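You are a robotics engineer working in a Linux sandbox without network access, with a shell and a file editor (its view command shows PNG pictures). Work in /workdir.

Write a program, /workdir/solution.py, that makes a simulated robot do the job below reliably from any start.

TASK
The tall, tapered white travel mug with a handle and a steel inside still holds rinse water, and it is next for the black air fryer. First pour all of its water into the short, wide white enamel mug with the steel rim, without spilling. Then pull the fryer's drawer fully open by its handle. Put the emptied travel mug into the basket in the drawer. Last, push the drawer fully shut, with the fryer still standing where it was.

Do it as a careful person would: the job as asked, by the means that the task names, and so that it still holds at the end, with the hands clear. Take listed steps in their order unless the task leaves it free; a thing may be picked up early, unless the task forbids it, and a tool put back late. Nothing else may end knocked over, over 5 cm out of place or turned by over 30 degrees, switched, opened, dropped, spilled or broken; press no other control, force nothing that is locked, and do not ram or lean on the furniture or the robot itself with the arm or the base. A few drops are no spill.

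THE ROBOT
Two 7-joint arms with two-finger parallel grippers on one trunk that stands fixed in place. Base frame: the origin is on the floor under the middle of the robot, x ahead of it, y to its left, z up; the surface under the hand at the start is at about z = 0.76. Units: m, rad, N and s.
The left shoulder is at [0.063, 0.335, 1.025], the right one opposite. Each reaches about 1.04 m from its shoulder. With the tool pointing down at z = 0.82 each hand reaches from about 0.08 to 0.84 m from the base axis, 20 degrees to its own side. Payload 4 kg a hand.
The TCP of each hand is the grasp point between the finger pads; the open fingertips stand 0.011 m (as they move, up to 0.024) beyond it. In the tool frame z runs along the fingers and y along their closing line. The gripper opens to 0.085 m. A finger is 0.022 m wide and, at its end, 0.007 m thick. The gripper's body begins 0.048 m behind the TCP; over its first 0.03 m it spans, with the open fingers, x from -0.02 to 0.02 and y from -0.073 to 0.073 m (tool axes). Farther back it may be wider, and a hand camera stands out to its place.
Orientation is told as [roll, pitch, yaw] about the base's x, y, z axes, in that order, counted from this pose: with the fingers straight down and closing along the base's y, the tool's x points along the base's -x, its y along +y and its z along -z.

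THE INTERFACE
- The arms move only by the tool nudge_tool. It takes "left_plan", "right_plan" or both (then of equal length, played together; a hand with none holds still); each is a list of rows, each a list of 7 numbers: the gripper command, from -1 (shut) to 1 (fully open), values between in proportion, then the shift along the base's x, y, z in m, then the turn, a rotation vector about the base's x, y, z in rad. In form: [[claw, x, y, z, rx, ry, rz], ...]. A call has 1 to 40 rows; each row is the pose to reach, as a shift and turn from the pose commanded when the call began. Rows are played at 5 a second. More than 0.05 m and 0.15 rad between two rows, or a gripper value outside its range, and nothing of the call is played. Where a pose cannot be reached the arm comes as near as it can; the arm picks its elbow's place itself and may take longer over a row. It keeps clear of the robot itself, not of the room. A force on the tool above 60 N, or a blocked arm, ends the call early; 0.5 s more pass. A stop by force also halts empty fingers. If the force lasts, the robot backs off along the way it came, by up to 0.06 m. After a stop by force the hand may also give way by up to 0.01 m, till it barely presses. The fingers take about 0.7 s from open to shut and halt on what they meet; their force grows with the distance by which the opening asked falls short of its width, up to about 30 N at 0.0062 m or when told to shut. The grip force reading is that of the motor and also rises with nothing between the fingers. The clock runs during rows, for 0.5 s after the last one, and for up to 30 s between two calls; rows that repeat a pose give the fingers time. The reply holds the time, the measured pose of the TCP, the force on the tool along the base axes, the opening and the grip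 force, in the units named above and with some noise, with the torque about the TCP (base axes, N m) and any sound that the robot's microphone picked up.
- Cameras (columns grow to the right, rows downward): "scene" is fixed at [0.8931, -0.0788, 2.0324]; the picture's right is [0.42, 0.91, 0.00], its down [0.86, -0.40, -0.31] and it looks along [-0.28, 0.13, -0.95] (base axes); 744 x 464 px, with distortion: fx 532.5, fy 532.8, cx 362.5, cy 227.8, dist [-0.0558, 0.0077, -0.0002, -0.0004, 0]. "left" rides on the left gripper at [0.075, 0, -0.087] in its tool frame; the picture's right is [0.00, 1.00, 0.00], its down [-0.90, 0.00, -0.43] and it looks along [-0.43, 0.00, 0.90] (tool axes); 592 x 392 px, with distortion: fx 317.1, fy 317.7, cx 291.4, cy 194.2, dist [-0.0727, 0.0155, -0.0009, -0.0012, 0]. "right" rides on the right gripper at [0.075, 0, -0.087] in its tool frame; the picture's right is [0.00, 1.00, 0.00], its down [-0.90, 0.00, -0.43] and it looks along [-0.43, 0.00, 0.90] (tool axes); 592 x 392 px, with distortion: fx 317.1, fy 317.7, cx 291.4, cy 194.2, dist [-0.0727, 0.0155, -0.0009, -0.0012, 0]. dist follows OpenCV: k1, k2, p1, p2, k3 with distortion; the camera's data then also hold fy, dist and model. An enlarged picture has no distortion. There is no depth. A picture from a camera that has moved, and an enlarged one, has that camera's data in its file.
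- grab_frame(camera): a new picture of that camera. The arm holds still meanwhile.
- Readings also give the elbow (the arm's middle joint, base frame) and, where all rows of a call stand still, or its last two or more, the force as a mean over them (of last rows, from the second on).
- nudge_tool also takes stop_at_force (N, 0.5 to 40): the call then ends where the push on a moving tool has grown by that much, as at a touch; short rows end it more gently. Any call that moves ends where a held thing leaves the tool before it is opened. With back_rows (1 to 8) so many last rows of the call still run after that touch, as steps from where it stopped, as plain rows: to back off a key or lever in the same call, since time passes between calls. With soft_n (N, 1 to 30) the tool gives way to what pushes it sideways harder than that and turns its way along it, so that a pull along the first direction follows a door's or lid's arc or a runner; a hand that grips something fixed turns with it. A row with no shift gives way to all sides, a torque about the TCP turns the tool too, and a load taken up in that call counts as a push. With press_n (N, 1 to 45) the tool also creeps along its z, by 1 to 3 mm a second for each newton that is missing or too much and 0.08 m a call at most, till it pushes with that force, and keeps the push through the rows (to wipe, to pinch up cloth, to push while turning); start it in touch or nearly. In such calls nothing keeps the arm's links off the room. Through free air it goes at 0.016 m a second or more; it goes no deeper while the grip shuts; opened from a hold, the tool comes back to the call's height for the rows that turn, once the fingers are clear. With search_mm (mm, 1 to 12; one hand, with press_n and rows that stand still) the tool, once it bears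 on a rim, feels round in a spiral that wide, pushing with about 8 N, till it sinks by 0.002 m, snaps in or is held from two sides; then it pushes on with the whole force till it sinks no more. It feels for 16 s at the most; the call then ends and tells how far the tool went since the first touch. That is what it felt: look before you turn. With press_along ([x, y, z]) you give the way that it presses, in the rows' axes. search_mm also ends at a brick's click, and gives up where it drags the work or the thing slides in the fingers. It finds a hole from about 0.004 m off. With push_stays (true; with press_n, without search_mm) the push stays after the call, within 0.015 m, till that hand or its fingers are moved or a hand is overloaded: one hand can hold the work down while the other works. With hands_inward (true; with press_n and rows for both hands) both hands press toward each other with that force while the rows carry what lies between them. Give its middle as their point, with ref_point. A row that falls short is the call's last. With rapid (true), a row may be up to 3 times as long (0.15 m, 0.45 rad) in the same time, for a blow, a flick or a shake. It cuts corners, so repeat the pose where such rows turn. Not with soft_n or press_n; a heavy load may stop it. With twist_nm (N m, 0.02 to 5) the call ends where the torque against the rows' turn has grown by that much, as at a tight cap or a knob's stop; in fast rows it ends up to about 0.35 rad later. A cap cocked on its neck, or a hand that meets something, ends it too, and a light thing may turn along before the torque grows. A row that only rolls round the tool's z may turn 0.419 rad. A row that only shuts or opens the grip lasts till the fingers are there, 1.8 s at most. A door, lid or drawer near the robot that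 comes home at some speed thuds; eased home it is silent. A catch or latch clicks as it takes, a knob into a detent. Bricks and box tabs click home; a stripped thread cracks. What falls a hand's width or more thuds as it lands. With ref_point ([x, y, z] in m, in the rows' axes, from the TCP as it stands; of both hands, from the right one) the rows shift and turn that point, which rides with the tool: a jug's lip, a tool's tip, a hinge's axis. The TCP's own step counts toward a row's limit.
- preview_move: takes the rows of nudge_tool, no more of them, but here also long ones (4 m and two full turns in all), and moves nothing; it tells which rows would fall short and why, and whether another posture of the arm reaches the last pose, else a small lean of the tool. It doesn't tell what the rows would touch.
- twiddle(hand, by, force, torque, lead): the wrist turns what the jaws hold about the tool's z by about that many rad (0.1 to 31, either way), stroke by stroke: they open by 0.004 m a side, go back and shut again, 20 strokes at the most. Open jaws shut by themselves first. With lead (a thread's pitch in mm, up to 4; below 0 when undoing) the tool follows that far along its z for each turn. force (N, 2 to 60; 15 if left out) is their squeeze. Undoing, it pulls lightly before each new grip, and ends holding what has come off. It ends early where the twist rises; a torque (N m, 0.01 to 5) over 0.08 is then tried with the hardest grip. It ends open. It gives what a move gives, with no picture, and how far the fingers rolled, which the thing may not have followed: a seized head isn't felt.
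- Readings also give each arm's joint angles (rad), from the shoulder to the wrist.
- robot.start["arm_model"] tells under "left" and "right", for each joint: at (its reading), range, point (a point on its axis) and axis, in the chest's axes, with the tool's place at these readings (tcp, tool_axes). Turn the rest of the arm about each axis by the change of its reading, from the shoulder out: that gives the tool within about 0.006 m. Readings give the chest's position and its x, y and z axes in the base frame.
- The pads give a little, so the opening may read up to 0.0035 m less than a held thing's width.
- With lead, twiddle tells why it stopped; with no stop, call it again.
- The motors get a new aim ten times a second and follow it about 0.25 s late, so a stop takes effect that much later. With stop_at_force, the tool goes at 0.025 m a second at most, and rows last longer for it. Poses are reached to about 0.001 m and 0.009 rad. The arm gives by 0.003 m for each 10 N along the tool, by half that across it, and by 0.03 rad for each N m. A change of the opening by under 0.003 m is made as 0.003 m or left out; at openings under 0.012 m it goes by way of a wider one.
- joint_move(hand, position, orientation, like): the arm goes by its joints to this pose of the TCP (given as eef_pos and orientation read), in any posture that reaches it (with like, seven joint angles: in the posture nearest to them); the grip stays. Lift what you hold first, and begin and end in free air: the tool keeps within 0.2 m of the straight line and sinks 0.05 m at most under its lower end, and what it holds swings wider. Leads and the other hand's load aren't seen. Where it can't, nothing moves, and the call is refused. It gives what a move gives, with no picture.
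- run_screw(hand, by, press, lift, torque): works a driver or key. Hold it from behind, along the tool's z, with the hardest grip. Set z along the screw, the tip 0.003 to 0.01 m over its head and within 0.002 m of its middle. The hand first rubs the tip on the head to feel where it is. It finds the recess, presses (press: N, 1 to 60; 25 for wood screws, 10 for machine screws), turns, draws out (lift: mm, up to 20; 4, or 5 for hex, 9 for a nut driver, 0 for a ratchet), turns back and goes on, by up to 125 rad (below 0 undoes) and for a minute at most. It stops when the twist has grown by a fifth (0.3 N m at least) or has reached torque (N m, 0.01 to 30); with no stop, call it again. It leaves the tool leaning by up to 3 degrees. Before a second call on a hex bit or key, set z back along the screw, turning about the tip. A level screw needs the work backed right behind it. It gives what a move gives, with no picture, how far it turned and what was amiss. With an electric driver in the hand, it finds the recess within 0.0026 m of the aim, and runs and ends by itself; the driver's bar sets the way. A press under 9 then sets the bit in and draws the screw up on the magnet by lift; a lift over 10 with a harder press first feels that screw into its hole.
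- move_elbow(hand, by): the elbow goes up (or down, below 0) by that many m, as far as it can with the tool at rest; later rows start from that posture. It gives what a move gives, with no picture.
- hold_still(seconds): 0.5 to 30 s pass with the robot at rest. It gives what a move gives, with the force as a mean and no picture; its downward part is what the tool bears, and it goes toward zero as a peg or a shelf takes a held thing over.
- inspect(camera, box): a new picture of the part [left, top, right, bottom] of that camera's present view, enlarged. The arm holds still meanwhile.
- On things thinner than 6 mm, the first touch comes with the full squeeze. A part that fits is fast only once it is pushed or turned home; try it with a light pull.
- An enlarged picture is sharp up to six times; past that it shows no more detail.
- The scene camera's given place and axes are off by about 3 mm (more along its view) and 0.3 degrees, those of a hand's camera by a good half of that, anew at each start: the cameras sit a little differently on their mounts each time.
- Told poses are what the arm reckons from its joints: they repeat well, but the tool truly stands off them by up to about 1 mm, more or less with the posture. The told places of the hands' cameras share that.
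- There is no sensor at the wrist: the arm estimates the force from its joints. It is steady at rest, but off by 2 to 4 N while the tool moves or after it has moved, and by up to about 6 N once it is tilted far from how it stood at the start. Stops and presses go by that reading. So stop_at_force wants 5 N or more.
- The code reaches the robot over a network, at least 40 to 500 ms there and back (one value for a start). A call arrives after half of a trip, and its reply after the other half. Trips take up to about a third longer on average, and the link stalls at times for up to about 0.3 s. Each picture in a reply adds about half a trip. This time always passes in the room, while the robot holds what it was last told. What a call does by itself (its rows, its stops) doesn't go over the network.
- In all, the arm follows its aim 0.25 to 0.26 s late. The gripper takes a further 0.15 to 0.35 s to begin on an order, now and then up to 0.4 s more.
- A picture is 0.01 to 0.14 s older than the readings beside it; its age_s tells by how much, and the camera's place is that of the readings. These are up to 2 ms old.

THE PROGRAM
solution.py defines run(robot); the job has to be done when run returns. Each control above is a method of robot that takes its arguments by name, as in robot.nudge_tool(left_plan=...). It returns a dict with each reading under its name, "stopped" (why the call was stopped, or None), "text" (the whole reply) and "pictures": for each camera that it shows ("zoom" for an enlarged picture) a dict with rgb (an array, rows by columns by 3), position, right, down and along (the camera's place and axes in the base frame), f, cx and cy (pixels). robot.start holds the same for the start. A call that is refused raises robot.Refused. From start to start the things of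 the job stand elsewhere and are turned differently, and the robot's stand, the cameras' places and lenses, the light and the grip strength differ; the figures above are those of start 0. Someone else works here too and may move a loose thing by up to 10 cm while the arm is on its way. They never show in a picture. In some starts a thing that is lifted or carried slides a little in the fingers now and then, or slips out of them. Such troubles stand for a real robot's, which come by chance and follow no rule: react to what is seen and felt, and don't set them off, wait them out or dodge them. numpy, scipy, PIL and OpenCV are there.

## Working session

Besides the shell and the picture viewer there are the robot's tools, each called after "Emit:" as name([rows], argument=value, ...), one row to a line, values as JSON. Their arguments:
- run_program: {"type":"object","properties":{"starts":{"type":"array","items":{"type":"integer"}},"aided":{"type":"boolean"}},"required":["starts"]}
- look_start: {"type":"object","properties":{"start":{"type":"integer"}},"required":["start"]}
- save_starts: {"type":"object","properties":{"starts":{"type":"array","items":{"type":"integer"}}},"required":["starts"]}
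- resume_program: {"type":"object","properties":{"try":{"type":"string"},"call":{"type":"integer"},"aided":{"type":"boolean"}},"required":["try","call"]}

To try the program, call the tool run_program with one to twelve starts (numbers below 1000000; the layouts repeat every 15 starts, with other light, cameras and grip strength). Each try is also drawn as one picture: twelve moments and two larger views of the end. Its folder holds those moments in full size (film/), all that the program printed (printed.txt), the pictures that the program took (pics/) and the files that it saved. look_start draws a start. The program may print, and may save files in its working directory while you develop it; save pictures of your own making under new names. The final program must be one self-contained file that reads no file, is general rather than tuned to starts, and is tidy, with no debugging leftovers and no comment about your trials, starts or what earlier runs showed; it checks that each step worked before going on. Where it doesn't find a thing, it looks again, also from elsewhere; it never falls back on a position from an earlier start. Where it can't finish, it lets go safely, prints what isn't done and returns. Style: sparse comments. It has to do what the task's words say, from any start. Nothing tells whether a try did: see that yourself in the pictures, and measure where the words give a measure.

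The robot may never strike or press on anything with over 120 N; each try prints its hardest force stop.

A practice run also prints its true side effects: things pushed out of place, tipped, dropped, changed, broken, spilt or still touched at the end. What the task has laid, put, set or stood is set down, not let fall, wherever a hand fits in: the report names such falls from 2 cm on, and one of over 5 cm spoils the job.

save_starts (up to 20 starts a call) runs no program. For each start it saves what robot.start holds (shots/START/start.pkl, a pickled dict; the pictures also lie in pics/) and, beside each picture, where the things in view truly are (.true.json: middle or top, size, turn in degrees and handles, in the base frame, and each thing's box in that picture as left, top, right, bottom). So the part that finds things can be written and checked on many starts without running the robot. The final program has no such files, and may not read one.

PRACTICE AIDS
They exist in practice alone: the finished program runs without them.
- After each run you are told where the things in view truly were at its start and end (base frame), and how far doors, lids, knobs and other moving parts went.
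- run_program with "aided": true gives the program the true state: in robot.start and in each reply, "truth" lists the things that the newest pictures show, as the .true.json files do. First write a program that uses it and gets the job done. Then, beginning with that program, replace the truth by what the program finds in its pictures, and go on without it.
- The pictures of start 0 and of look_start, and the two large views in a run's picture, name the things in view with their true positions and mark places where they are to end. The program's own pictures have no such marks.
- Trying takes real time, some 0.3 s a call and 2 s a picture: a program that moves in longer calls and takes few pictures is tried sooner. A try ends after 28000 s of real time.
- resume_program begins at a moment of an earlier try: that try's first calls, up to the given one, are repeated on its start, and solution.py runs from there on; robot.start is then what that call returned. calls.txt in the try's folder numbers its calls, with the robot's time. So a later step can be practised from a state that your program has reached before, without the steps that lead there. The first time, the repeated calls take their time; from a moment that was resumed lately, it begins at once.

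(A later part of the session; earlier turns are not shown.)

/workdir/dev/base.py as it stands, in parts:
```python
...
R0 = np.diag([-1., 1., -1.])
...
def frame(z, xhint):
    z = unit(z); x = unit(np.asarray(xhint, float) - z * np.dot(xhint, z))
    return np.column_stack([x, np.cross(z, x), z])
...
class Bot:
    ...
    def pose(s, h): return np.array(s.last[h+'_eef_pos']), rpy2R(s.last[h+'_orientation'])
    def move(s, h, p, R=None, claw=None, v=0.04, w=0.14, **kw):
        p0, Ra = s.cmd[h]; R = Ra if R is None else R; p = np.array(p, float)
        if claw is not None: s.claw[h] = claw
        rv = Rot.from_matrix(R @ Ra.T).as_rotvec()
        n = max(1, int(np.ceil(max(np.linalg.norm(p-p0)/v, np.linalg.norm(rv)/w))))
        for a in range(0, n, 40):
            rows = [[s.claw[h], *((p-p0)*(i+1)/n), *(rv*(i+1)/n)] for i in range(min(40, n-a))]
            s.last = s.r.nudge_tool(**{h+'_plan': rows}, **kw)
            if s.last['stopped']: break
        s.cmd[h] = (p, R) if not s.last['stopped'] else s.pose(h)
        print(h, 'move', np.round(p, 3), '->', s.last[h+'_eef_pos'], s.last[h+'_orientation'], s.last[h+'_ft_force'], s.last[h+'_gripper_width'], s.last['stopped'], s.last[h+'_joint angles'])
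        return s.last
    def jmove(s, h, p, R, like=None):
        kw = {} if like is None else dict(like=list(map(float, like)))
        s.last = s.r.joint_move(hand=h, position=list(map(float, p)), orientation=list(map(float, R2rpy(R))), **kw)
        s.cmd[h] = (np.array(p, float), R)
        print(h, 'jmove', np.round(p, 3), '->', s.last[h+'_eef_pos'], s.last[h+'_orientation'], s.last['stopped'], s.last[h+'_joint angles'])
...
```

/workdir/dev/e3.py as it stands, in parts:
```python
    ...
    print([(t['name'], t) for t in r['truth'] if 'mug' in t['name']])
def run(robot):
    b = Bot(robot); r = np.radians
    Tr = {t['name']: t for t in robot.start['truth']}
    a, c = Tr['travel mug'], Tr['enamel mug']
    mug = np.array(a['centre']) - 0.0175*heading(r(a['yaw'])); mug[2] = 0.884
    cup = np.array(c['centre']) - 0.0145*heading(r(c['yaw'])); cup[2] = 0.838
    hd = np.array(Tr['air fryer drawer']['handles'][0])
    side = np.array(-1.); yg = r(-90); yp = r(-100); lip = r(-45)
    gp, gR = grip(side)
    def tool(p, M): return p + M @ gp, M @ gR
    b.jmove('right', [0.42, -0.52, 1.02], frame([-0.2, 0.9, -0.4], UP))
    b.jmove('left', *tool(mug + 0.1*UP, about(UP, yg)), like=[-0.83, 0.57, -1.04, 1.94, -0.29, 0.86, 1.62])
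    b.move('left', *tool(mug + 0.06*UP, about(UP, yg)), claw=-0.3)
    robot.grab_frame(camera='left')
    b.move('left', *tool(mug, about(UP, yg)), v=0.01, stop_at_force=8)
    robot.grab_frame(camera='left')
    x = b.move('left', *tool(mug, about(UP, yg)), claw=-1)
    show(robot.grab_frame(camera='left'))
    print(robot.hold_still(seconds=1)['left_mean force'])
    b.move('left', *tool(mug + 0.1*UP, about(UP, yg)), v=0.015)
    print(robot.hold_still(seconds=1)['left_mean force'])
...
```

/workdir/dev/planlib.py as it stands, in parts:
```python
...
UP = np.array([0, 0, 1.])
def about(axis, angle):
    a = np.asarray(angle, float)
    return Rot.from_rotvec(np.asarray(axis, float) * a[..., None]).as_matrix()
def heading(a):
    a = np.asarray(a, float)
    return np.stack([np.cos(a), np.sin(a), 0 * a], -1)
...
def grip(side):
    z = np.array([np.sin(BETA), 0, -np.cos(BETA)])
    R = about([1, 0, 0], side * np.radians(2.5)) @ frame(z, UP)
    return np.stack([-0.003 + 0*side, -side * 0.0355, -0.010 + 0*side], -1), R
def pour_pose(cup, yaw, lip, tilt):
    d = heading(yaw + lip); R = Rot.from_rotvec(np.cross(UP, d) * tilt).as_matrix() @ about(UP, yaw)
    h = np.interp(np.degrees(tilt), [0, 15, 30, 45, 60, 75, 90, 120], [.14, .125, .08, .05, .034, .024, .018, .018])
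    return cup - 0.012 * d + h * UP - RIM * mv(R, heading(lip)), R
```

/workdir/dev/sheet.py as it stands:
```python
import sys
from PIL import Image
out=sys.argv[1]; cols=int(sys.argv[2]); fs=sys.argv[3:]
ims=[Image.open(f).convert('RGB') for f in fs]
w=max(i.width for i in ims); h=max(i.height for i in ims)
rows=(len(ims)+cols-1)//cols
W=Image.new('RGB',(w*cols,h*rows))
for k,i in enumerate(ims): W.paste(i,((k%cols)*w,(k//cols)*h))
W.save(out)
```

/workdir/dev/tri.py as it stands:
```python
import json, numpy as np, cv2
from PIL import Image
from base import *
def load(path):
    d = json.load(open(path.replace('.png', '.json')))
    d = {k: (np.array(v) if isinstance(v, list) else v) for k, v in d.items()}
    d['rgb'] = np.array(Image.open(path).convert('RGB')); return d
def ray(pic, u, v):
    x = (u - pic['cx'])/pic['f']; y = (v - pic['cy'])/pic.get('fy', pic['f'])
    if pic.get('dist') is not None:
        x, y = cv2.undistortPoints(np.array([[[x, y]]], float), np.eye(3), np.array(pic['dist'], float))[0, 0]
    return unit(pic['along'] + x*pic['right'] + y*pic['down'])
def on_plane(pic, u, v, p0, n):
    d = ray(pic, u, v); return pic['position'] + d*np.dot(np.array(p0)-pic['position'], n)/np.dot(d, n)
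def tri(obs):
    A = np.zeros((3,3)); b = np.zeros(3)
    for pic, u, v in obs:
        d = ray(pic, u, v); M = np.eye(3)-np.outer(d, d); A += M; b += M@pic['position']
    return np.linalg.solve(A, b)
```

Emit:
run_program(starts=[0], aided=true)

```text
start 0: the program ran to its end; ended at 66 s after 36 calls; force stops 0; side effects: travel mug is still touched; picture: runs/005_start0/film.png
truly, at the start (base frame, m): travel mug middle [0.369, 0.175, 0.822], turned 158.0 degrees; enamel mug middle [0.341, -0.292, 0.799], turned -171.0 degrees; air fryer drawer middle [0.853, 0.206, 0.864], slid to 0.0 (shut 0.0, open 0.235)
truly, at the end (base frame, m): travel mug middle [0.484, 0.183, 1.057], turned -131.0 degrees; enamel mug middle [0.341, -0.292, 0.799], turned -171.0 degrees; air fryer drawer middle [0.853, 0.206, 0.864], slid to 0.0 (shut 0.0, open 0.235); tumbler transfer paper middle [0.416, -0.651, 0.836], its own corners [[0.43, -0.683, 0.76], [0.452, -0.651, 0.763], [0.455, -0.656, 0.913], [0.429, -0.683, 0.909]], 3% lying open; steel tumbler middle [0.411, -0.648, 0.826], turned -82.0 degrees; air fryer timer dial middle [0.847, 0.192, 1.045], turned to 0.0 degrees (shut 0.0, open 300.0); button guard middle [0.82, 0.13, 0.956], slid to 0.0 (shut 0.0, open 0.022); basket release button middle [0.821, 0.131, 0.95], slid to -0.0 (shut 0.0, open 0.005); air fryer temperature dial middle [0.869, 0.239, 1.066], turned to 0.0 degrees (shut 0.0, open 240.0); butcher paper sheet middle [0.64, -0.266, 0.76], its own corners [[0.622, -0.117, 0.76], [0.52, -0.357, 0.761], [0.658, -0.415, 0.761], [0.76, -0.176, 0.76]], 100% lying open; tumbler lid middle [0.642, 0.038, 0.768], turned -70.0 degrees; trivet middle [0.68, -0.52, 0.769],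 turned -85.0 degrees; air fryer middle [0.886, 0.28, 0.912], turned -113.0 degrees; transfer sheet box middle [0.754, 0.441, 0.783], turned 43.0 degrees; tape drum middle [0.697, 0.55, 0.825], turned to -0.0 degrees (shut 0.0, open 360.0); narrow heat tape roll middle [0.695, 0.552, 0.824], turned 43.0 degrees
truly, parts that move: air fryer drawer slides from 0 (shut) to 235 (open) mm: 0 at the start, 0 to 0 on the way, 0 at the end; button guard slides from 0 (shut) to 22 (open) mm: 0 at the start, 0 to 0 on the way, 0 at the end; basket release button slides from 0 (shut) to 5 (open) mm: -0 at the start, -0 to -0 on the way, -0 at the end; air fryer timer dial turns from 0 (shut) to 300 (open) degrees: 0 at the start, 0 to 0 on the way, 0 at the end; green silicone wrap hasp turns from 0 (shut) to -80 (open) degrees: 128 at the start, 128 to 128 on the way, 128 at the end; air fryer temperature dial turns from 0 (shut) to 240 (open) degrees: 0 at the start, 0 to 0 on the way, 0 at the end; tape drum turns from 0 (shut) to 360 (open) degrees: -0 at the start, -0 to -0 on the way, -0 at the end
, -0.21] 0.0077 None [1.541, 1.012, 0.255, 1.03, 0.806, 1.141, 0.284]
[('travel mug', {'name': 'travel mug', 'centre': [0.412, -0.237, 0.875], 'size': [0.119, 0.084, 0.124], 'yaw': 128.0, 'tilt': 74, 'foot_top_z': [0.796, 0.955]}), ('enamel mug', {'name': 'enamel mug', 'centre': [0.341, -0.292, 0.799], 'size': [0.112, 0.083, 0.078], 'yaw': -171.0, 'tilt': 0, 'foot_top_z': [0.76, 0.838]})]
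left path [ 0.367 -0.31   0.924] [0.3951, -0.2902, 0.9263] [1.1, 1.6, -1.8] [-0.28, -0.1, -0.22] 0.0077 None [1.541, 1.012, 0.255, 1.03, 0.806, 1.141, 0.284]
[('travel mug', {'name': 'travel mug', 'centre': [0.412, -0.237, 0.875], 'size': [0.119, 0.084, 0.124], 'yaw': 128.0, 'tilt': 74, 'foot_top_z': [0.796, 0.954]}), ('enamel mug', {'name': 'enamel mug', 'centre': [0.341, -0.292, 0.799], 'size': [0.112, 0.083, 0.078], 'yaw': -171.0, 'tilt': 0, 'foot_top_z': [0.76, 0.838]})]
clock: 52.1
left_eef_pos: [0.3951, -0.2902, 0.9264]
left_orientation: [-0.864, -0.426, 1.278]
left_ft_force: [1.1, 1.6, -1.8]
left_mean force: [1.17, 1.55, -1.9]
left_wrist_torque: [-0.3, -0.1, -0.23]
left_gripper_width: 0.0077
left_gripper_force: 29.2
left_joint angles: [1.541, 1.012, 0.255, 1.03, 0.806, 1.141, 0.284]
left_elbow: [0.0761, -0.0269, 1.2461]
right_eef_pos: [0.4199, -0.5196, 1.0201]
right_orientation: [-0.004, 1.155, -1.354]
right_ft_force: [1.9, 0.2, -2.7]
right_mean force: [1.93, 0.22, -2.72]
right_wrist_torque: [0.3, 0.15, 0.03]
right_gripper_width: 0.0851
right_gripper_force: 0.0
right_joint angles: [-1.173, 1.114, -0.909, 1.019, -0.141, 2.011, 2.087]
right_elbow: [0.1978, -0.6788, 1.215]
chest position: [-0.0001, 0.0002, 1.0248]
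chest axes: [[1.0, 0.0, 0.0], [0.0, 1.0, 0.0], [0.0, 0.0, 1.0]]
left path [ 0.435 -0.262  0.968] [0.464, -0.2422, 0.9696] [0.7, -0.9, -4.8] [-0.24, -0.18, -0.01] 0.0077 None [0.176, 1.164, -0.955, 1.112, -0.319, 0.913, 1.18]
[('travel mug', {'name': 'travel mug', 'centre': [0.393, -0.25, 0.945], 'size': [0.119, 0.084, 0.124], 'yaw': 150.0, 'tilt': 36, 'foot_top_z': [0.86, 1.03]}), ('enamel mug', {'name': 'enamel mug', 'centre': [0.341, -0.292, 0.799], 'size': [0.112, 0.083, 0.078], 'yaw': -171.0, 'tilt': 0, 'foot_top_z': [0.76, 0.838]})]
left move [0.459 0.234 1.08 ] -> [0.4876, 0.2547, 1.0817] [0.709, 0.944, -2.969] [0.3, -0.7, -3.1] 0.0077 None [-1.604, 0.684, -1.773, 2.334, -0.698, 0.012, 1.026]
right move [ 0.38 -0.4   1.05] -> [0.3799, -0.3996, 1.0499] [0.002, 0.79, -1.424] [-0.4, -2.9, 0.1] 0.0851 None [-1.3, 0.632, -1.011, 1.59, -0.178, 1.557, 2.039]
```

```bash
cd /workdir; cut -c1-200 runs/005_start0/printed.txt | head -22; P=runs/005_start0/pics; ls $P/*.png | tr '\n' ' '; python3 dev/sheet.py pics/a.png 3 $(ls $P/*left.png | sed -n 2,7p) $(ls $P/*right.png | sed -n 2,4p)
```

```text
right jmove [ 0.42 -0.52  1.02] -> [0.4195, -0.5196, 1.0202] [-0.002, 1.157, -1.354] None [-1.175, 1.114, -0.911, 1.021, -0.143, 2.009, 2.087]
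left jmove [0.421 0.171 0.974] -> [0.4212, 0.1717, 0.9739] [0.061, 0.696, 1.608] None [-0.831, 0.567, -1.04, 1.937, -0.283, 0.864, 1.618]
left move [0.421 0.171 0.934] -> [0.4204, 0.1717, 0.9337] [0.061, 0.696, 1.613] [0.1, -1.0, -0.3] 0.0294 None [-0.791, 0.642, -0.997, 2.0, -0.253, 0.742, 1.644]
left move [0.421 0.171 0.874] -> [0.4207, 0.171, 0.8742] [0.061, 0.696, 1.613] [-0.2, -2.0, 0.3] 0.0294 None [-0.73, 0.773, -0.923, 2.058, -0.199, 0.578, 1.684]
left move [0.421 0.171 0.874] -> [0.4208, 0.1711, 0.8745] [0.058, 0.693, 1.611] [-0.3, -1.9, 0.7] 0.0102 None [-0.73, 0.768, -0.923, 2.059, -0.197, 0.574, 1.682]
[('travel mug', {'name': 'travel mug', 'centre': [0.368, 0.176, 0.823], 'size': [0.119, 0.084, 0.124], 'yaw': 156.0, 'tilt': 1, 'foot_top_z': [0.759, 0.886]}), ('enamel mug', {'name': 'enamel mug', 'c
[-0.27, -1.97, 0.96]
left move [0.421 0.171 0.974] -> [0.4205, 0.1714, 0.9741] [0.056, 0.696, 1.609] [1.1, -0.4, -4.9] 0.0102 None [-0.843, 0.567, -1.056, 1.946, -0.279, 0.852, 1.609]
[1.75, -0.55, -4.21]
[('travel mug', {'name': 'travel mug', 'centre': [0.368, 0.176, 0.922], 'size': [0.119, 0.084, 0.124], 'yaw': 156.0, 'tilt': 1, 'foot_top_z': [0.859, 0.985]}), ('enamel mug', {'name': 'enamel mug', 'c
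left move [ 0.435 -0.262  0.968] -> [0.4353, -0.2617, 0.9675] [0.054, 0.7, 1.434] [0.4, 1.0, -4.3] 0.0102 None [0.433, 0.862, -0.684, 1.21, -0.094, 0.768, 0.972]
left path [ 0.424 -0.27   0.93 ] [0.4242, -0.2693, 0.9299] [1.0, -0.2, -4.2] [-0.31, -0.23, -0.02] 0.0077 None [1.1, 0.763, -0.087, 1.225, 0.483, 0.801, 0.483]
[('travel mug', {'name': 'travel mug', 'centre': [0.41, -0.239, 0.862], 'size': [0.119, 0.084, 0.124], 'yaw': 144.0, 'tilt': 39, 'foot_top_z': [0.771, 0.953]}), ('enamel mug', {'name': 'enamel mug', '
left path [ 0.405 -0.283  0.927] [0.4052, -0.2826, 0.9269] [-0.2, 0.4, -2.1] [-0.26, -0.14, -0.2] 0.0077 None [1.442, 0.911, 0.182, 1.108, 0.723, 1.023, 0.311]
[('travel mug', {'name': 'travel mug', 'centre': [0.413, -0.235, 0.869], 'size': [0.119, 0.084, 0.124], 'yaw': 133.0, 'tilt': 63, 'foot_top_z': [0.782, 0.955]}), ('enamel mug', {'name': 'enamel mug', 
left path [ 0.387 -0.296  0.925] [0.3951, -0.2901, 0.9262] [1.2, 1.6, -2.0] [-0.29, -0.11, -0.21] 0.0077 None [1.541, 1.012, 0.255, 1.03, 0.806, 1.141, 0.284]
[('travel mug', {'name': 'travel mug', 'centre': [0.412, -0.237, 0.875], 'size': [0.119, 0.084, 0.124], 'yaw': 128.0, 'tilt': 74, 'foot_top_z': [0.796, 0.955]}), ('enamel mug', {'name': 'enamel mug', 
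left path [ 0.367 -0.31   0.924] [0.3951, -0.2902, 0.9263] [1.1, 1.6, -1.8] [-0.28, -0.1, -0.22] 0.0077 None [1.541, 1.012, 0.255, 1.03, 0.806, 1.141, 0.284]
[('travel mug', {'name': 'travel mug', 'centre': [0.412, -0.237, 0.875], 'size': [0.119, 0.084, 0.124], 'yaw': 128.0, 'tilt': 74, 'foot_top_z': [0.796, 0.954]}), ('enamel mug', {'name': 'enamel mug', 
clock: 52.1
left_eef_pos: [0.3951, -0.2902, 0.9264]
left_orientation: [-0.864, -0.426, 1.278]
runs/005_start0/pics/000_left.png runs/005_start0/pics/000_right.png runs/005_start0/pics/000_scene.png runs/005_start0/pics/006_left.png runs/005_start0/pics/008_left.png runs/005_start0/pics/011_left.png runs/005_start0/pics/016_left.png runs/005_start0/pics/019_left.png runs/005_start0/pics/020_right.png runs/005_start0/pics/021_scene.png runs/005_start0/pics/023_left.png runs/005_start0/pics/024_right.png runs/005_start0/pics/027_left.png runs/005_start0/pics/028_right.png runs/005_start0/pics/031_left.png runs/005_start0/pics/032_right.png runs/005_start0/pics/035_left.png runs/005_start0/pics/036_right.png runs/005_start0/pics/038_scene.png runs/005_start0/pics/041_left.png runs/005_start0/pics/045_right.png runs/005_start0/pics/046_zoom.png 
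```

View /workdir/pics/a.png

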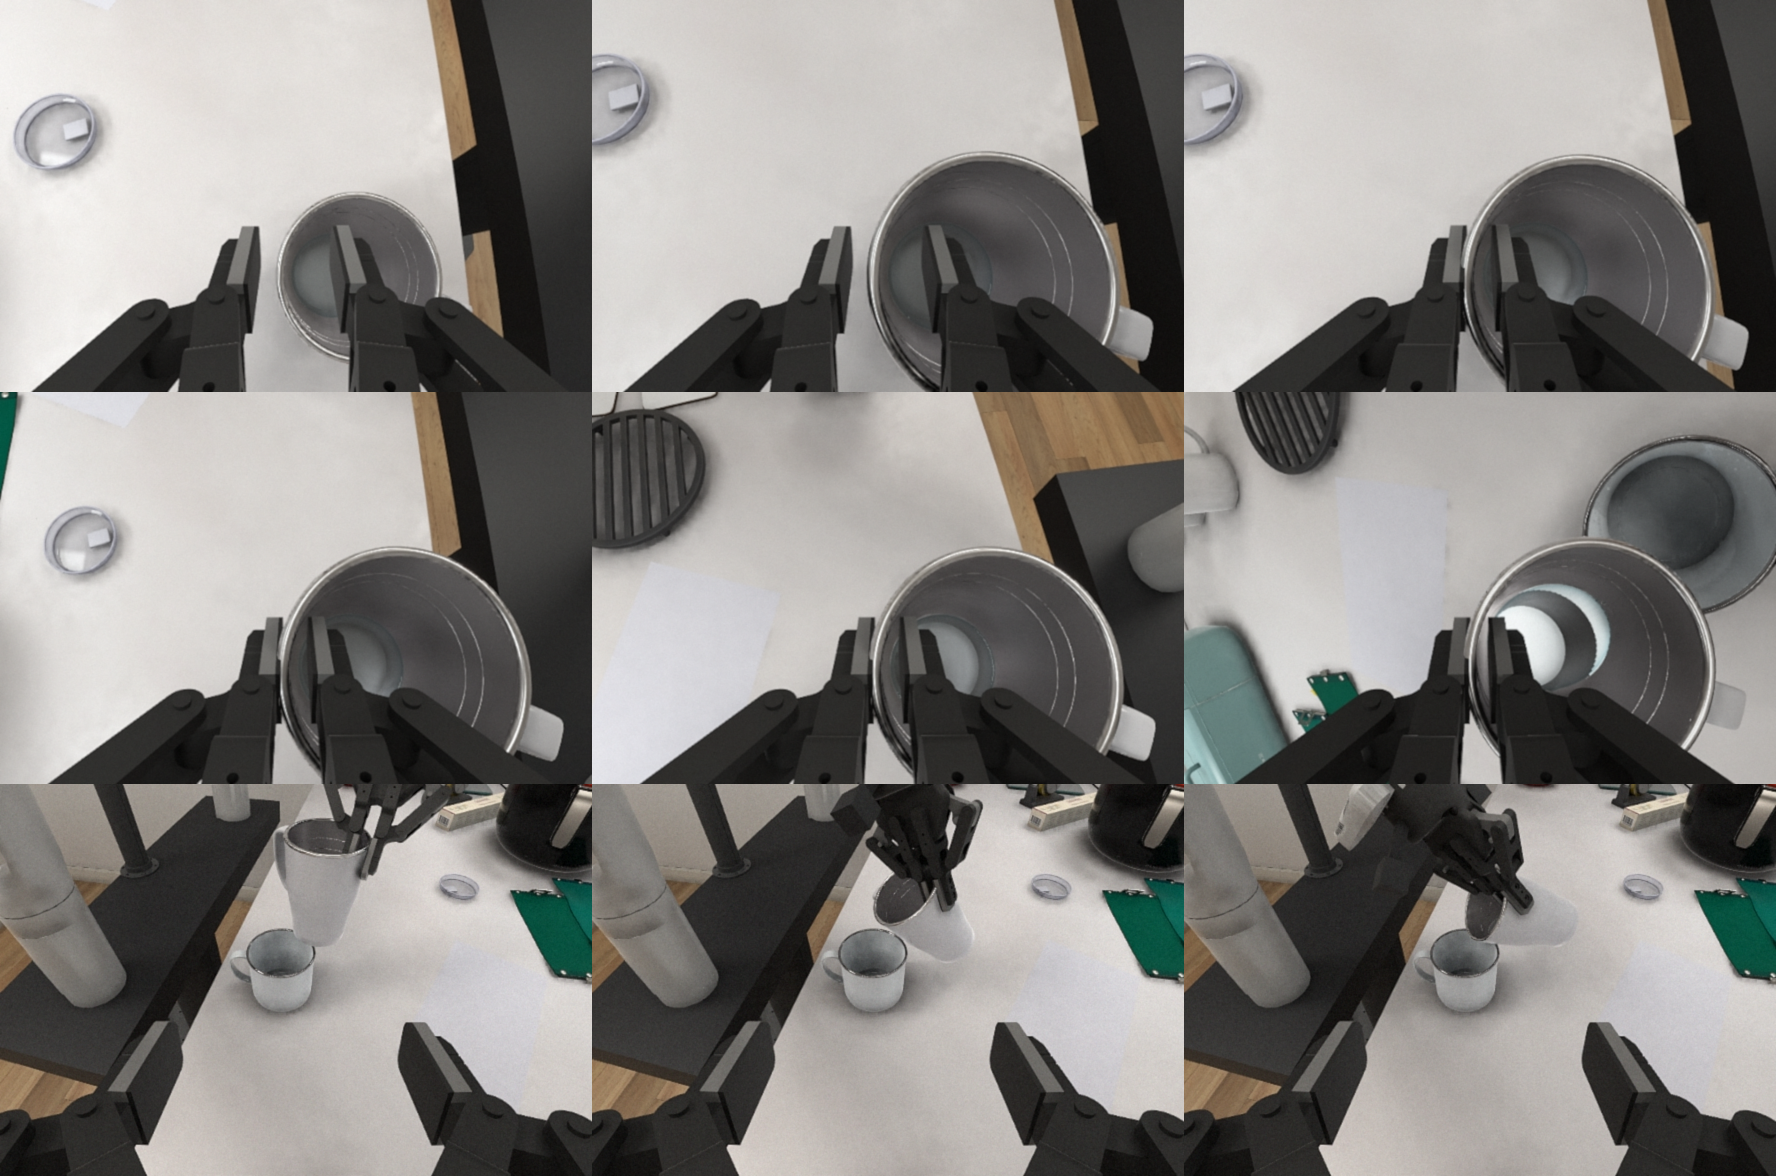

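```bash
cd /workdir; cat runs/005_start0/calls.txt | sed -n 15,26p | tr '\n' ';'; python3 - <<'EOF'
s=open('dev/e3.py').read()
head=s[:s.index('def run')]
open('dev/e4.py','w').write(head+'''
def run(robot):
    b = Bot(robot); r = np.radians
    cup = np.array([0.341, -0.292, 0.838]) - 0.0145*heading(r(-171))
    side = np.array(-1.); yp = r(-100); lip = r(-45)
    gp, gR = grip(side)
    def tool(p, M): return p + M @ gp, M @ gR
    poses = [tool(*pour_pose(cup, yp, lip, t)) for t in r(np.linspace(70, 110, 9)[1:])]
    p0, Ra = b.cmd['left']
    rows = [[-1, *(p - p0), *Rot.from_matrix(R @ Ra.T).as_rotvec()] for p, R in poses]
    x = robot.preview_move(left_plan=rows); print(x.keys()); print(x['text'])
    x = robot.nudge_tool(left_plan=rows); print(x.keys()); print(x['text'][:600])
''')
EOF
cat dev/base.py dev/planlib.py dev/e4.py > solution.py
```

```text
15 31.4 s grab_frame;16 32.0 s grab_frame;17 36.1 s nudge_tool;18 36.5 s grab_frame;19 37.1 s grab_frame;20 41.3 s nudge_tool;21 41.8 s grab_frame;22 42.3 s grab_frame;23 45.6 s nudge_tool;24 46.0 s grab_frame;25 46.6 s grab_frame;26 48.0 s nudge_tool;
```

Emit:
resume_program(try="runs/005_start0", call=21, aided=true)

```text
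start 0: the program ran to its end; ended at 44 s after 2 calls; force stops 0; side effects: travel mug is still touched; picture: runs/006_start0/film.png
truly, at the start (base frame, m): travel mug middle [0.369, 0.175, 0.822], turned 158.0 degrees; enamel mug middle [0.341, -0.292, 0.799], turned -171.0 degrees; air fryer drawer middle [0.853, 0.206, 0.864], slid to 0.0 (shut 0.0, open 0.235)
truly, at the end (base frame, m): travel mug middle [0.412, -0.237, 0.874], turned 128.0 degrees; enamel mug middle [0.341, -0.292, 0.799], turned -171.0 degrees; air fryer drawer middle [0.853, 0.206, 0.864], slid to 0.0 (shut 0.0, open 0.235); tumbler transfer paper middle [0.416, -0.651, 0.836], its own corners [[0.43, -0.683, 0.76], [0.452, -0.651, 0.763], [0.455, -0.656, 0.913], [0.429, -0.683, 0.909]], 3% lying open; steel tumbler middle [0.411, -0.648, 0.826], turned -82.0 degrees; butcher paper sheet middle [0.64, -0.266, 0.76], its own corners [[0.622, -0.117, 0.76], [0.52, -0.357, 0.761], [0.658, -0.415, 0.761], [0.76, -0.176, 0.76]], 100% lying open; trivet middle [0.68, -0.52, 0.769], turned -85.0 degrees; coaster blank middle [0.63, -0.67, 0.762], turned -84.0 degrees; tumbler lid middle [0.642, 0.038, 0.768], turned -70.0 degrees
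truly, parts that move: air fryer drawer slides from 0 (shut) to 235 (open) mm: 0 at the start, 0 to 0 on the way, 0 at the end; button guard slides from 0 (shut) to 22 (open) mm: 0 at the start, 0 to 0 on the way, 0 at the end; basket release button slides from 0 (shut) to 5 (open) mm: -0 at the start, -0 to -0 on the way, -0 at the end; air fryer timer dial turns from 0 (shut) to 300 (open) degrees: 0 at the start, 0 to 0 on the way, 0 at the end; green silicone wrap hasp turns from 0 (shut) to -80 (open) degrees: 128 at the start, 128 to 128 on the way, 128 at the end
dict_keys(['stopped', 'text', 'left hand would fall short', 'truth', 'pictures'])
left hand would fall short: row 3, 4, 5, 6, 7, 8 (row 3: the arm would meet the other arm; short by 0.005 m and 0.07 rad; no clear posture reaches the last pose from here; it does with the tool turned by [-0.105, 0.0, -0.506] rad about the base axes)
dict_keys(['stopped', 'text', 'clock', 'left_eef_pos', 'left_orientation', 'left_ft_force', 'left_wrist_torque', 'left_gripper_width', 'left_gripper_force', 'left_joint angles', 'left_elbow', 'left hand out of reach, approached as far as the arm can', 'right_eef_pos', 'right_orientation', 'right_ft_force', 'right_wrist_torque', 'right_gripper_width', 'right_gripper_force', 'right_joint angles', 'right_elbow', "left joints allow a turn about the tool's z of", 'chest position', 'chest axes', 'truth', 'pictures'])
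clock: 43.9
left_eef_pos: [0.3952, -0.2899, 0.9253]
left_orientation: [-0.866, -0.419, 1.276]
left_ft_force: [0.7, 0.8, -3.5]
left_wrist_torque: [-0.16, -0.18, -0.2]
left_gripper_width: 0.0077
left_gripper_force: 29.8
left_joint angles: [1.543, 1.009, 0.255, 1.042, 0.808, 1.129, 0.274]
left_elbow: [0.076, -0.0271, 1.2481]
left hand out of reach, approached as far as the arm can: row 3 (row 3: the arm would meet the other arm; short by 0.005 m and 0.07 rad)
right_eef_pos: [0.4199, -0.5199, 1.0201]
right_orientation: [-0.004, 1.155, -1.354]
right_ft_force: [2.0, 0.2, -2.7]
right_wrist_torque: [0
```

```bash
cd /workdir; python3 - <<'EOF'
s=open('dev/e3.py').read()
head=s[:s.index('def run')]
open('dev/e5.py','w').write(head+'''
import io, contextlib
def mugnow(robot):
    x = robot.grab_frame(camera='left')
    t = [t for t in x['truth'] if t['name'] == 'travel mug'][0]
    return t
def run(robot):
    b = Bot(robot); r = np.radians
    t = mugnow(robot); first = True
    for beta, d in ((40, 0.004), (40, 0.018), (40, 0.026), (25, 0.010), (25, 0.022), (55, 0.015)):
      with contextlib.redirect_stdout(io.StringIO()):
        out = []
        mug = np.array(t['centre']) - 0.0175*heading(r(t['yaw'])); mug[2] = 0.884
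        side = -1; yg = r(t['yaw']) + r(112) - 2*np.pi
        z = np.array([np.sin(r(beta)), 0, -np.cos(r(beta))])
        gR = about([1, 0, 0], side * r(2.5)) @ frame(z, UP); gp = np.array([-0.003, 0.0355, -d])
        def tool(p, M): return p + M @ gp, M @ gR
        M = about(UP, yg)
        if first: b.jmove('left', *tool(mug + 0.1*UP, M), like=[-0.83, 0.57, -1.04, 1.94, -0.29, 0.86, 1.62]); first = False
        b.move('left', *tool(mug + 0.06*UP, M), claw=-0.3)
        b.move('left', *tool(mug, M), v=0.01, stop_at_force=8)
        out.append(b.last['stopped'])
        b.move('left', *tool(mug, M), claw=-1)
        b.move('left', *tool(mug + 0.08*UP, M), v=0.015)
        t = mugnow(robot); out.append((b.last['left_gripper_width'], t['centre'], t['yaw'], t['tilt']))
        for lip in (-90, -45, 0):
            b.move('left', *tool(mug + 0.08*UP, about(np.cross(UP, heading(yg + r(lip))), r(50)) @ M), w=0.08)
            t = mugnow(robot); out.append((lip, b.last['left_gripper_width'], t['tilt']))
            b.move('left', *tool(mug + 0.08*UP, M), w=0.1)
        t = mugnow(robot); out.append((b.last['left_gripper_width'], t['centre'], t['yaw'], t['tilt']))
        b.move('left', *tool(mug, M), v=0.01, stop_at_force=7)
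        b.move('left', b.cmd['left'][0], claw=-0.3)
        b.move('left', *tool(mug + 0.06*UP, M))
        t = mugnow(robot)
      print(beta, d, out)
''')
EOF
cat dev/base.py dev/planlib.py dev/e5.py > solution.py
```

```text
(no output)
```

Emit:
run_program(starts=[0], aided=true)

```text
start 0: the program ran to its end; ended at 235 s after 116 calls; force stops 0; side effects: spilled 80 ml or g; something was spilt; picture: runs/007_start0/film.png
truly, at the start (base frame, m): travel mug middle [0.369, 0.175, 0.822], turned 158.0 degrees; enamel mug middle [0.341, -0.292, 0.799], turned -171.0 degrees; air fryer drawer middle [0.853, 0.206, 0.864], slid to 0.0 (shut 0.0, open 0.235)
truly, at the end (base frame, m): travel mug middle [0.267, -0.022, 0.792], turned 130.0 degrees; enamel mug middle [0.341, -0.292, 0.799], turned -171.0 degrees; air fryer drawer middle [0.853, 0.206, 0.864], slid to 0.0 (shut 0.0, open 0.235); tumbler lid middle [0.642, 0.038, 0.768], turned -70.0 degrees
truly, parts that move: air fryer drawer slides from 0 (shut) to 235 (open) mm: 0 at the start, 0 to 0 on the way, 0 at the end; button guard slides from 0 (shut) to 22 (open) mm: 0 at the start, 0 to 0 on the way, 0 at the end; basket release button slides from 0 (shut) to 5 (open) mm: -0 at the start, -0 to -0 on the way, -0 at the end; air fryer timer dial turns from 0 (shut) to 300 (open) degrees: 0 at the start, 0 to 0 on the way, 0 at the end; green silicone wrap hasp turns from 0 (shut) to -80 (open) degrees: 128 at the start, 128 to 128 on the way, 128 at the end
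40 0.004 [None, (0.008, [0.366, 0.173, 0.903], 161.0, 1), (-90, 0.008, 45), (-45, 0.008, 47), (0, 0.008, 51), (0.008, [0.364, 0.172, 0.906], 161.0, 5)]
40 0.018 [None, (0.0125, [0.359, 0.175, 0.905], 158.0, 9), (-90, 0.0125, 44), (-45, 0.0067, 33), (0, 0.0067, 31), (0.0067, [0.356, 0.158, 0.908], 167.0, 20)]
40 0.026 [None, (0.0128, [0.351, 0.134, 0.908], 172.0, 16), (-90, 0.007, 41), (-45, 0.007, 23), (0, 0.007, 29), (0.007, [0.349, 0.121, 0.915], -180.0, 29)]
25 0.01 [None, (0.0064, [0.332, 0.078, 0.916], -178.0, 16), (-90, 0.0064, 35), (-45, 0.0064, 35), (0, 0.0064, 45), (0.0064, [0.332, 0.078, 0.916], -178.0, 16)]
25 0.022 [None, (0.0064, [0.319, 0.052, 0.915], -169.0, 19), (-90, 0.0064, 36), (-45, 0.0064, 31), (0, 0.0064, 40), (0.0064, [0.319, 0.053, 0.915], -169.0, 19)]
55 0.015 [None, (0.0038, [0.311, 0.031, 0.9], -164.0, 4), (-90, 0.0032, 21), (-45, 0.0, 83), (0, 0.0, 83), (0.0, [0.267, -0.022, 0.792], 130.0, 83)]
```

```bash
cd /workdir; P=runs/007_start0/pics; python3 dev/sheet.py pics/a.png 3 $(ls $P/*left.png | sed -n '3p;4p;7p;9p;11p;15p;21p;27p;33p')
```

```text
(no output)
```

View /workdir/pics/a.png

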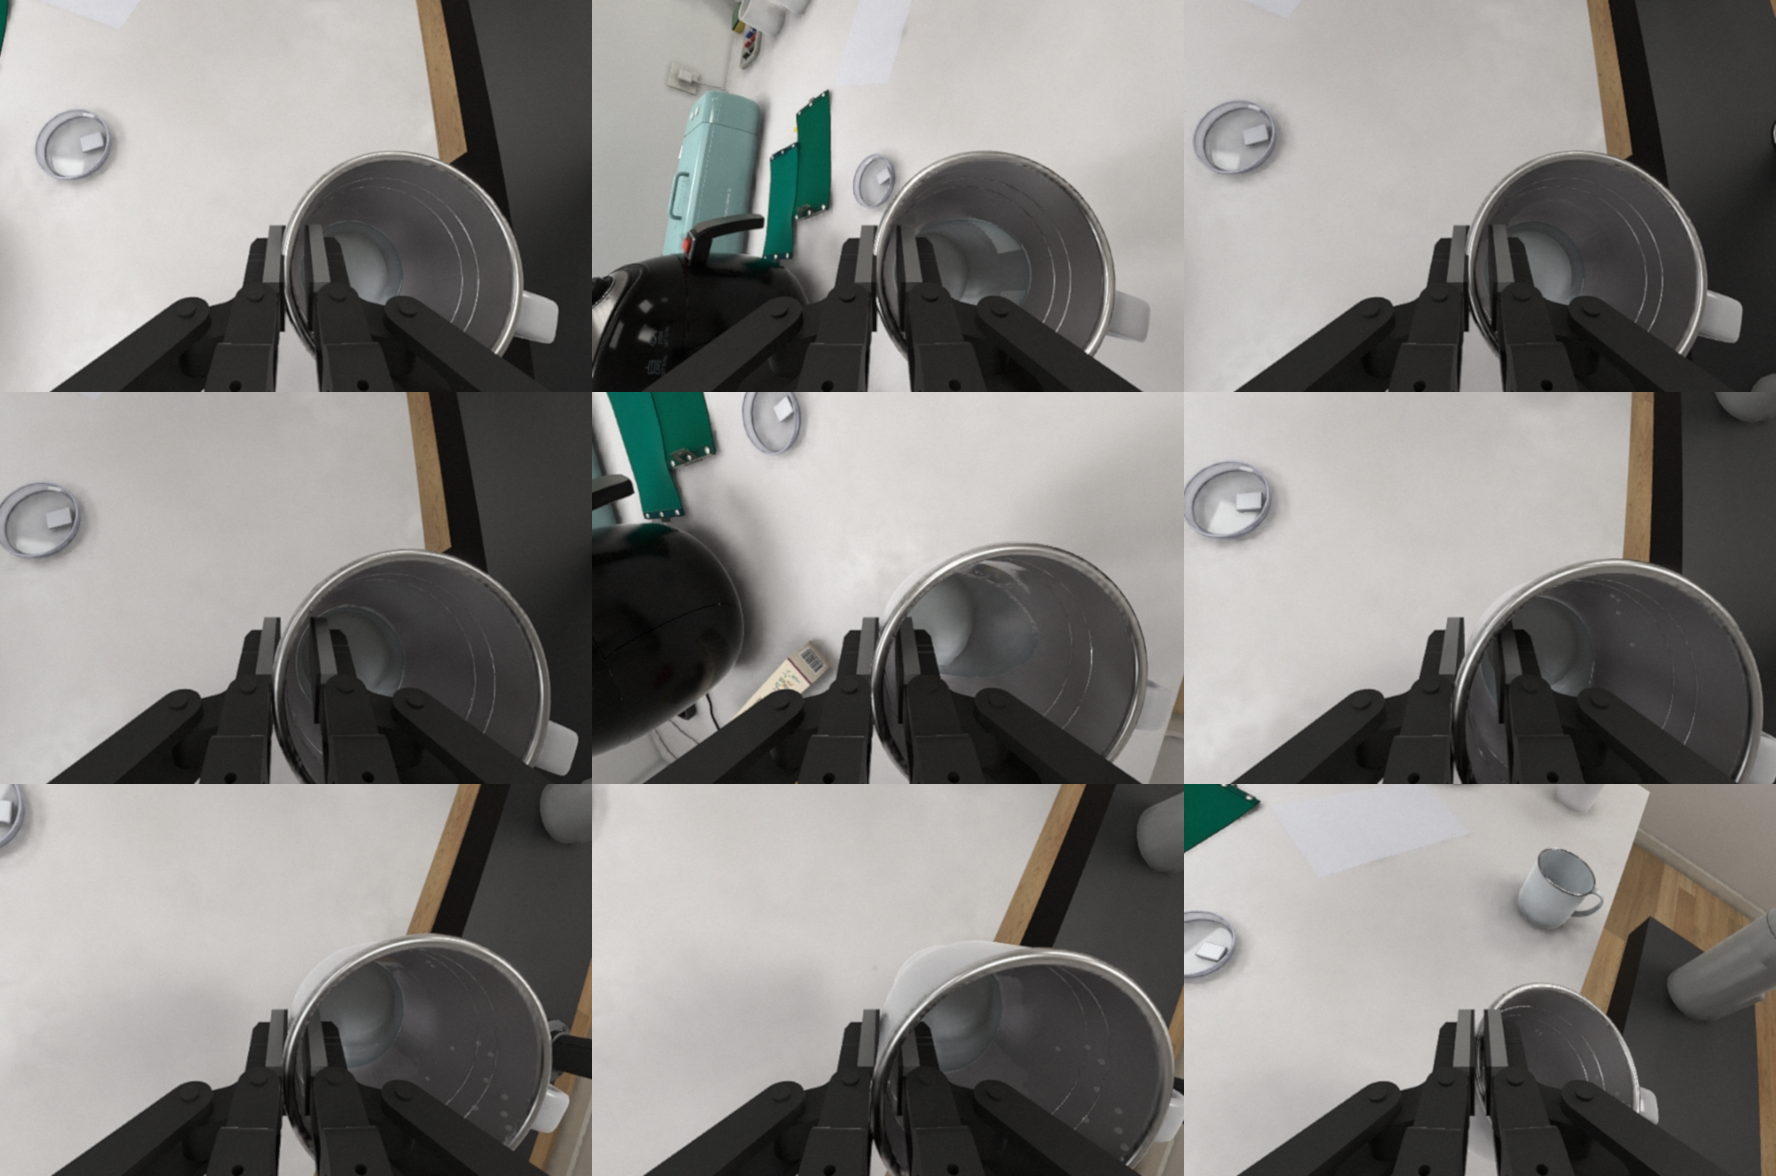

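```bash
cd /workdir/dev; python3 -c "
from tri import *
p=load('../runs/002_start0/pics/006_zoom.png')
d=np.array([np.cos(np.radians(158)),np.sin(np.radians(158)),0]); n=np.array([-d[1],d[0],0])
c=np.array([0.369,0.175,0.76])-0.0175*d
def f(u,v,off):
    P=on_plane(p,(u-880)/3+130,v/3+60,c+n*off,n); return round((P-c)@d,4), round(P[2]-0.76,4)
print('n',n,'cam side',(p['position']-c)@n)
print('near outer edge',[f(u,v,0.008) for u,v in [(1620,270),(1680,190),(1715,110),(1700,60),(1640,45),(1530,75),(1420,145),(1345,215),(1325,250)]])
print('near inner edge',[f(u,v,0.008) for u,v in [(1590,275),(1660,190),(1698,110),(1680,75),(1630,68),(1530,95),(1430,160),(1350,240)]])
print('far outer',[f(u,v,-0.008) for u,v in [(1720,290),(1780,200),(1812,130),(1790,85)]])
print('far inner',[f(u,v,-0.008) for u,v in [(1430,250),(1500,185),(1600,135),(1690,110)]])
p=load('../runs/007_start0/pics/000_left.png')
p=load('../runs/002_start0/pics/002_zoom.png')
a=on_plane(p,360,90,[0,0,0.86],[0,0,1]);b=on_plane(p,395,90,[0,0,0.86],[0,0,1]);print(np.linalg.norm(a-b))
p=load('../runs/002_start0/pics/008_zoom.png')
d=np.array([np.cos(np.radians(-171)),np.sin(np.radians(-171)),0]); n=np.array([-d[1],d[0],0])
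c=np.array([0.341,-0.292,0.76])-0.0145*d
print('cam side',(p['position']-c)@n)
def g(u,v,off):
    P=on_plane(p,u-744,v-462,c+n*off,n); return round((P-c)@d,4), round(P[2]-0.76,4)
print([g(u,v,-0.006) for u,v in [(1005,595),(1000,560),(1003,535),(1025,545),(1045,570),(1055,595)]])
# robot body
p=load('../runs/002_start0/pics/000_scene.png')
for z in (0.86,0.87,0.896): print(z,[on_plane(p,u,v,[0,0,z],[0,0,1]).round(3) for u,v in [(91,122),(115,198),(428,66),(399,1),(252,72),(148,147),(371,59)]])
print([on_plane(p,u,v,[0,0,0.76],[0,0,1]).round(3) for u,v in [(0,277),(300,157),(578,40)]])
"

```

```text
n [-0.37460659 -0.92718385  0.        ] cam side 0.29029735885684743
near outer edge [(np.float64(0.0475), np.float64(0.1099)), (np.float64(0.0593), np.float64(0.1112)), (np.float64(0.0703), np.float64(0.1075)), (np.float64(0.0767), np.float64(0.0976)), (np.float64(0.078), np.float64(0.0824)), (np.float64(0.0721), np.float64(0.0611)), (np.float64(0.0597), np.float64(0.0443)), (np.float64(0.0472), np.float64(0.0358)), (np.float64(0.0413), np.float64(0.0363))]
near inner edge [(np.float64(0.046), np.float64(0.1043)), (np.float64(0.0588), np.float64(0.1071)), (np.float64(0.07), np.float64(0.104)), (np.float64(0.0744), np.float64(0.0954)), (np.float64(0.0747), np.float64(0.0835)), (np.float64(0.0692), np.float64(0.0642)), (np.float64(0.0577), np.float64(0.0494)), (np.float64(0.0436), np.float64(0.0415))]
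far outer [(np.float64(0.0508), np.float64(0.1084)), (np.float64(0.064), np.float64(0.1081)), (np.float64(0.0738), np.float64(0.105)), (np.float64(0.0794), np.float64(0.0946))]
far inner [(np.float64(0.0478), np.float64(0.0365)), (np.float64(0.0596), np.float64(0.0439)), (np.float64(0.0692), np.float64(0.0604)), (np.float64(0.0744), np.float64(0.0771))]
0.016894632834967033
cam side -0.1939568020588766
[(np.float64(0.048), np.float64(0.079)), (np.float64(0.0621), np.float64(0.0725)), (np.float64(0.0721), np.float64(0.0604)), (np.float64(0.068), np.float64(0.0377)), (np.float64(0.0568), np.float64(0.0214)), (np.float64(0.0452), np.float64(0.0178))]
0.86 [array([-0.002, -0.419,  0.86 ]), array([ 0.225, -0.421,  0.86 ]), array([0.213, 0.424, 0.86 ]), array([-0.007,  0.449,  0.86 ]), array([0.037, 0.004, 0.86 ]), array([ 0.129, -0.307,  0.86 ]), array([0.131, 0.299, 0.86 ])]
0.87 [array([ 0.006, -0.416,  0.87 ]), array([ 0.23 , -0.418,  0.87 ]), array([0.218, 0.42 , 0.87 ]), array([0.   , 0.445, 0.87 ]), array([0.044, 0.003, 0.87 ]), array([ 0.135, -0.305,  0.87 ]), array([0.138, 0.296, 0.87 ])]
0.896 [array([ 0.026, -0.409,  0.896]), array([ 0.245, -0.41 ,  0.896]), array([0.234, 0.409, 0.896]), array([0.02 , 0.433, 0.896]), array([0.063, 0.001, 0.896]), array([ 0.152, -0.3  ,  0.896]), array([0.155, 0.288, 0.896])]
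[array([ 0.248, -0.78 ,  0.76 ]), array([0.264, 0.031, 0.76 ]), array([0.255, 0.907, 0.76 ])]
```

```bash
cd /workdir; python3 - <<'EOF'
s=open('dev/e5.py').read()
head=s[:s.index('def run')]
open('dev/e6.py','w').write(head+'''
def run(robot):
    b = Bot(robot); r = np.radians
    t = mugnow(robot); first = True
    b.jmove('right', [0.35, -0.45, 1.2], R0)
    for name, beta, gp, rel, claw in (('body', 45, [-0.005, 0, -0.025], -110, 1), ('body', 60, [-0.006, 0, -0.035], -110, 1), ('body', 72, [-0.005, 0, -0.055], -110, 1), ('handle', 45, [-0.070, 0, -0.024], 180, 0), ('handle', 65, [-0.074, 0, -0.034], 180, 0)):
      with contextlib.redirect_stdout(io.StringIO()):
        out = []
        mug = np.array(t['centre']) - 0.0175*heading(r(t['yaw'])); mug[2] = 0.884
        yg = r(t['yaw']) - r(rel) if name == 'handle' else r(t['yaw']) + r(112)
        z = np.array([np.sin(r(beta)), 0, -np.cos(r(beta))])
        gR = frame(z, UP); gp = np.array(gp)
        def tool(p, M): return p + M @ gp, M @ gR
        M = about(UP, yg); back = -heading(yg)*0.06
        if first: b.jmove('left', *tool(mug + 0.1*UP + back, M), like=[-0.83, 0.57, -1.04, 1.94, -0.29, 0.86, 1.62]); first = False
        b.move('left', *tool(mug + 0.1*UP + back, M), claw=claw)
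        b.move('left', *tool(mug + back, M), claw=claw)
        b.move('left', *tool(mug, M), v=0.01, stop_at_force=8)
        out.append(b.last['stopped']); out.append(np.round(b.pose('left')[0] - tool(mug, M)[0], 4).tolist())
        t = mugnow(robot); out.append((t['centre'], t['yaw'], t['tilt']))
        b.move('left', *tool(mug, M), claw=-1)
        b.move('left', *tool(mug + 0.12*UP, M), v=0.015)
        t = mugnow(robot); out.append((b.last['left_gripper_width'], t['centre'], t['yaw'], t['tilt']))
        for lip in (-90, -45, 0):
            b.move('left', *tool(mug + 0.12*UP, about(np.cross(UP, heading(yg + r(lip))), r(55)) @ M), w=0.08)
            t = mugnow(robot); out.append((lip, b.last['left_gripper_width'], t['tilt'], 'short' if 'out of reach' in b.last['text'] else ''))
            b.cmd['left'] = b.pose('left') if 'out of reach' in b.last['text'] else b.cmd['left']
            b.move('left', *tool(mug + 0.12*UP, M), w=0.1)
        t = mugnow(robot); out.append((b.last['left_gripper_width'], t['centre'], t['yaw'], t['tilt']))
        b.move('left', *tool(mug, M), v=0.01, stop_at_force=7)
        b.move('left', b.cmd['left'][0], claw=claw)
        b.move('left', *tool(mug + back, M))
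        b.move('left', *tool(mug + back + 0.1*UP, M))
        t = mugnow(robot)
      print(name, beta, out)
''')
s=open('dev/base.py').read()
s=s.replace("if not s.last['stopped'] else s.pose(h)","if not (s.last['stopped'] or 'out of reach' in s.last['text']) else s.pose(h)")
open('dev/base.py','w').write(s)
EOF
cat dev/base.py dev/planlib.py dev/e6.py > solution.py
```

```text
(no output)
```

Emit:
run_program(starts=[0], aided=true)

```text
start 0: the program ran to its end; ended at 205 s after 113 calls; force stops 0; side effects: none; picture: runs/008_start0/film.png
truly, at the start (base frame, m): travel mug middle [0.369, 0.175, 0.822], turned 158.0 degrees; enamel mug middle [0.341, -0.292, 0.799], turned -171.0 degrees; air fryer drawer middle [0.853, 0.206, 0.864], slid to 0.0 (shut 0.0, open 0.235)
truly, at the end (base frame, m): travel mug middle [0.364, 0.116, 0.822], turned -173.0 degrees; enamel mug middle [0.341, -0.292, 0.799], turned -171.0 degrees; air fryer drawer middle [0.853, 0.206, 0.864], slid to 0.0 (shut 0.0, open 0.235); tumbler transfer paper middle [0.416, -0.651, 0.836], its own corners [[0.43, -0.683, 0.76], [0.452, -0.651, 0.763], [0.455, -0.656, 0.913], [0.429, -0.683, 0.909]], 3% lying open; steel tumbler middle [0.411, -0.648, 0.826], turned -82.0 degrees; tumbler lid middle [0.642, 0.038, 0.768], turned -70.0 degrees
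truly, parts that move: air fryer drawer slides from 0 (shut) to 235 (open) mm: 0 at the start, 0 to 0 on the way, 0 at the end; button guard slides from 0 (shut) to 22 (open) mm: 0 at the start, 0 to 0 on the way, 0 at the end; basket release button slides from 0 (shut) to 5 (open) mm: -0 at the start, -0 to -0 on the way, -0 at the end; tape drum turns from 0 (shut) to 360 (open) degrees: -0 at the start, -0 to -0 on the way, -0 at the end; green silicone wrap hasp turns from 0 (shut) to -80 (open) degrees: 128 at the start, 128 to 128 on the way, 128 at the end; air fryer timer dial turns from 0 (shut) to 300 (open) degrees: 0 at the start, 0 to 0 on the way, 0 at the end
right jmove [ 0.35 -0.45  1.2 ] -> [0.3502, -0.4497, 1.1996] [-0.002, 0.004, -0.003] None [1.681, -0.62, 1.073, 1.375, 0.602, 2.019, 2.728]
body 45 [None, [-0.0002, -0.0003, -0.0002], ([0.368, 0.158, 0.822], 179.0, 0), (0.0835, [0.37, 0.158, 0.942], 180.0, 0), (-90, 0.0835, 44, 'short'), (-45, 0.0835, 54, ''), (0, 0.0819, 20, ''), (0.0816, [0.368, 0.142, 0.945], -179.0, 16)]
body 60 [None, [-0.0187, 0.0628, 0.0974], ([0.364, 0.116, 0.822], -173.0, 0), (0.0, [0.364, 0.116, 0.822], -173.0, 0), (-90, 0.0, 0, 'short'), (-45, 0.0, 0, ''), (0, 0.0, 0, ''), (0.0, [0.364, 0.116, 0.822], -173.0, 0)]
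body 72 [None, [0.0023, 0.0082, 0.1343], ([0.364, 0.116, 0.822], -173.0, 0), (0.0, [0.364, 0.116, 0.822], -173.0, 0), (-90, 0.0, 0, 'short'), (-45, 0.0, 0, ''), (0, 0.0, 0, ''), (0.0, [0.364, 0.116, 0.822], -173.0, 0)]
handle 45 [None, [0.0611, 0.0285, 0.0983], ([0.364, 0.116, 0.822], -173.0, 0), (0.0, [0.364, 0.116, 0.822], -173.0, 0), (-90, 0.0, 0, 'short'), (-45, 0.0, 0, ''), (0, 0.0, 0, ''), (0.0, [0.364, 0.116, 0.822], -173.0, 0)]
handle 65 [None, [0.0001, 0.0008, 0.0003], ([0.364, 0.116, 0.822], -173.0, 0), (0.016, [0.364, 0.116, 0.942], -173.0, 0), (-90, 0.016, 46, 'short'), (-45, 0.016, 55, ''), (0, 0.016, 55, ''), (0.016, [0.364, 0.116, 0.941], -173.0, 1)]
```

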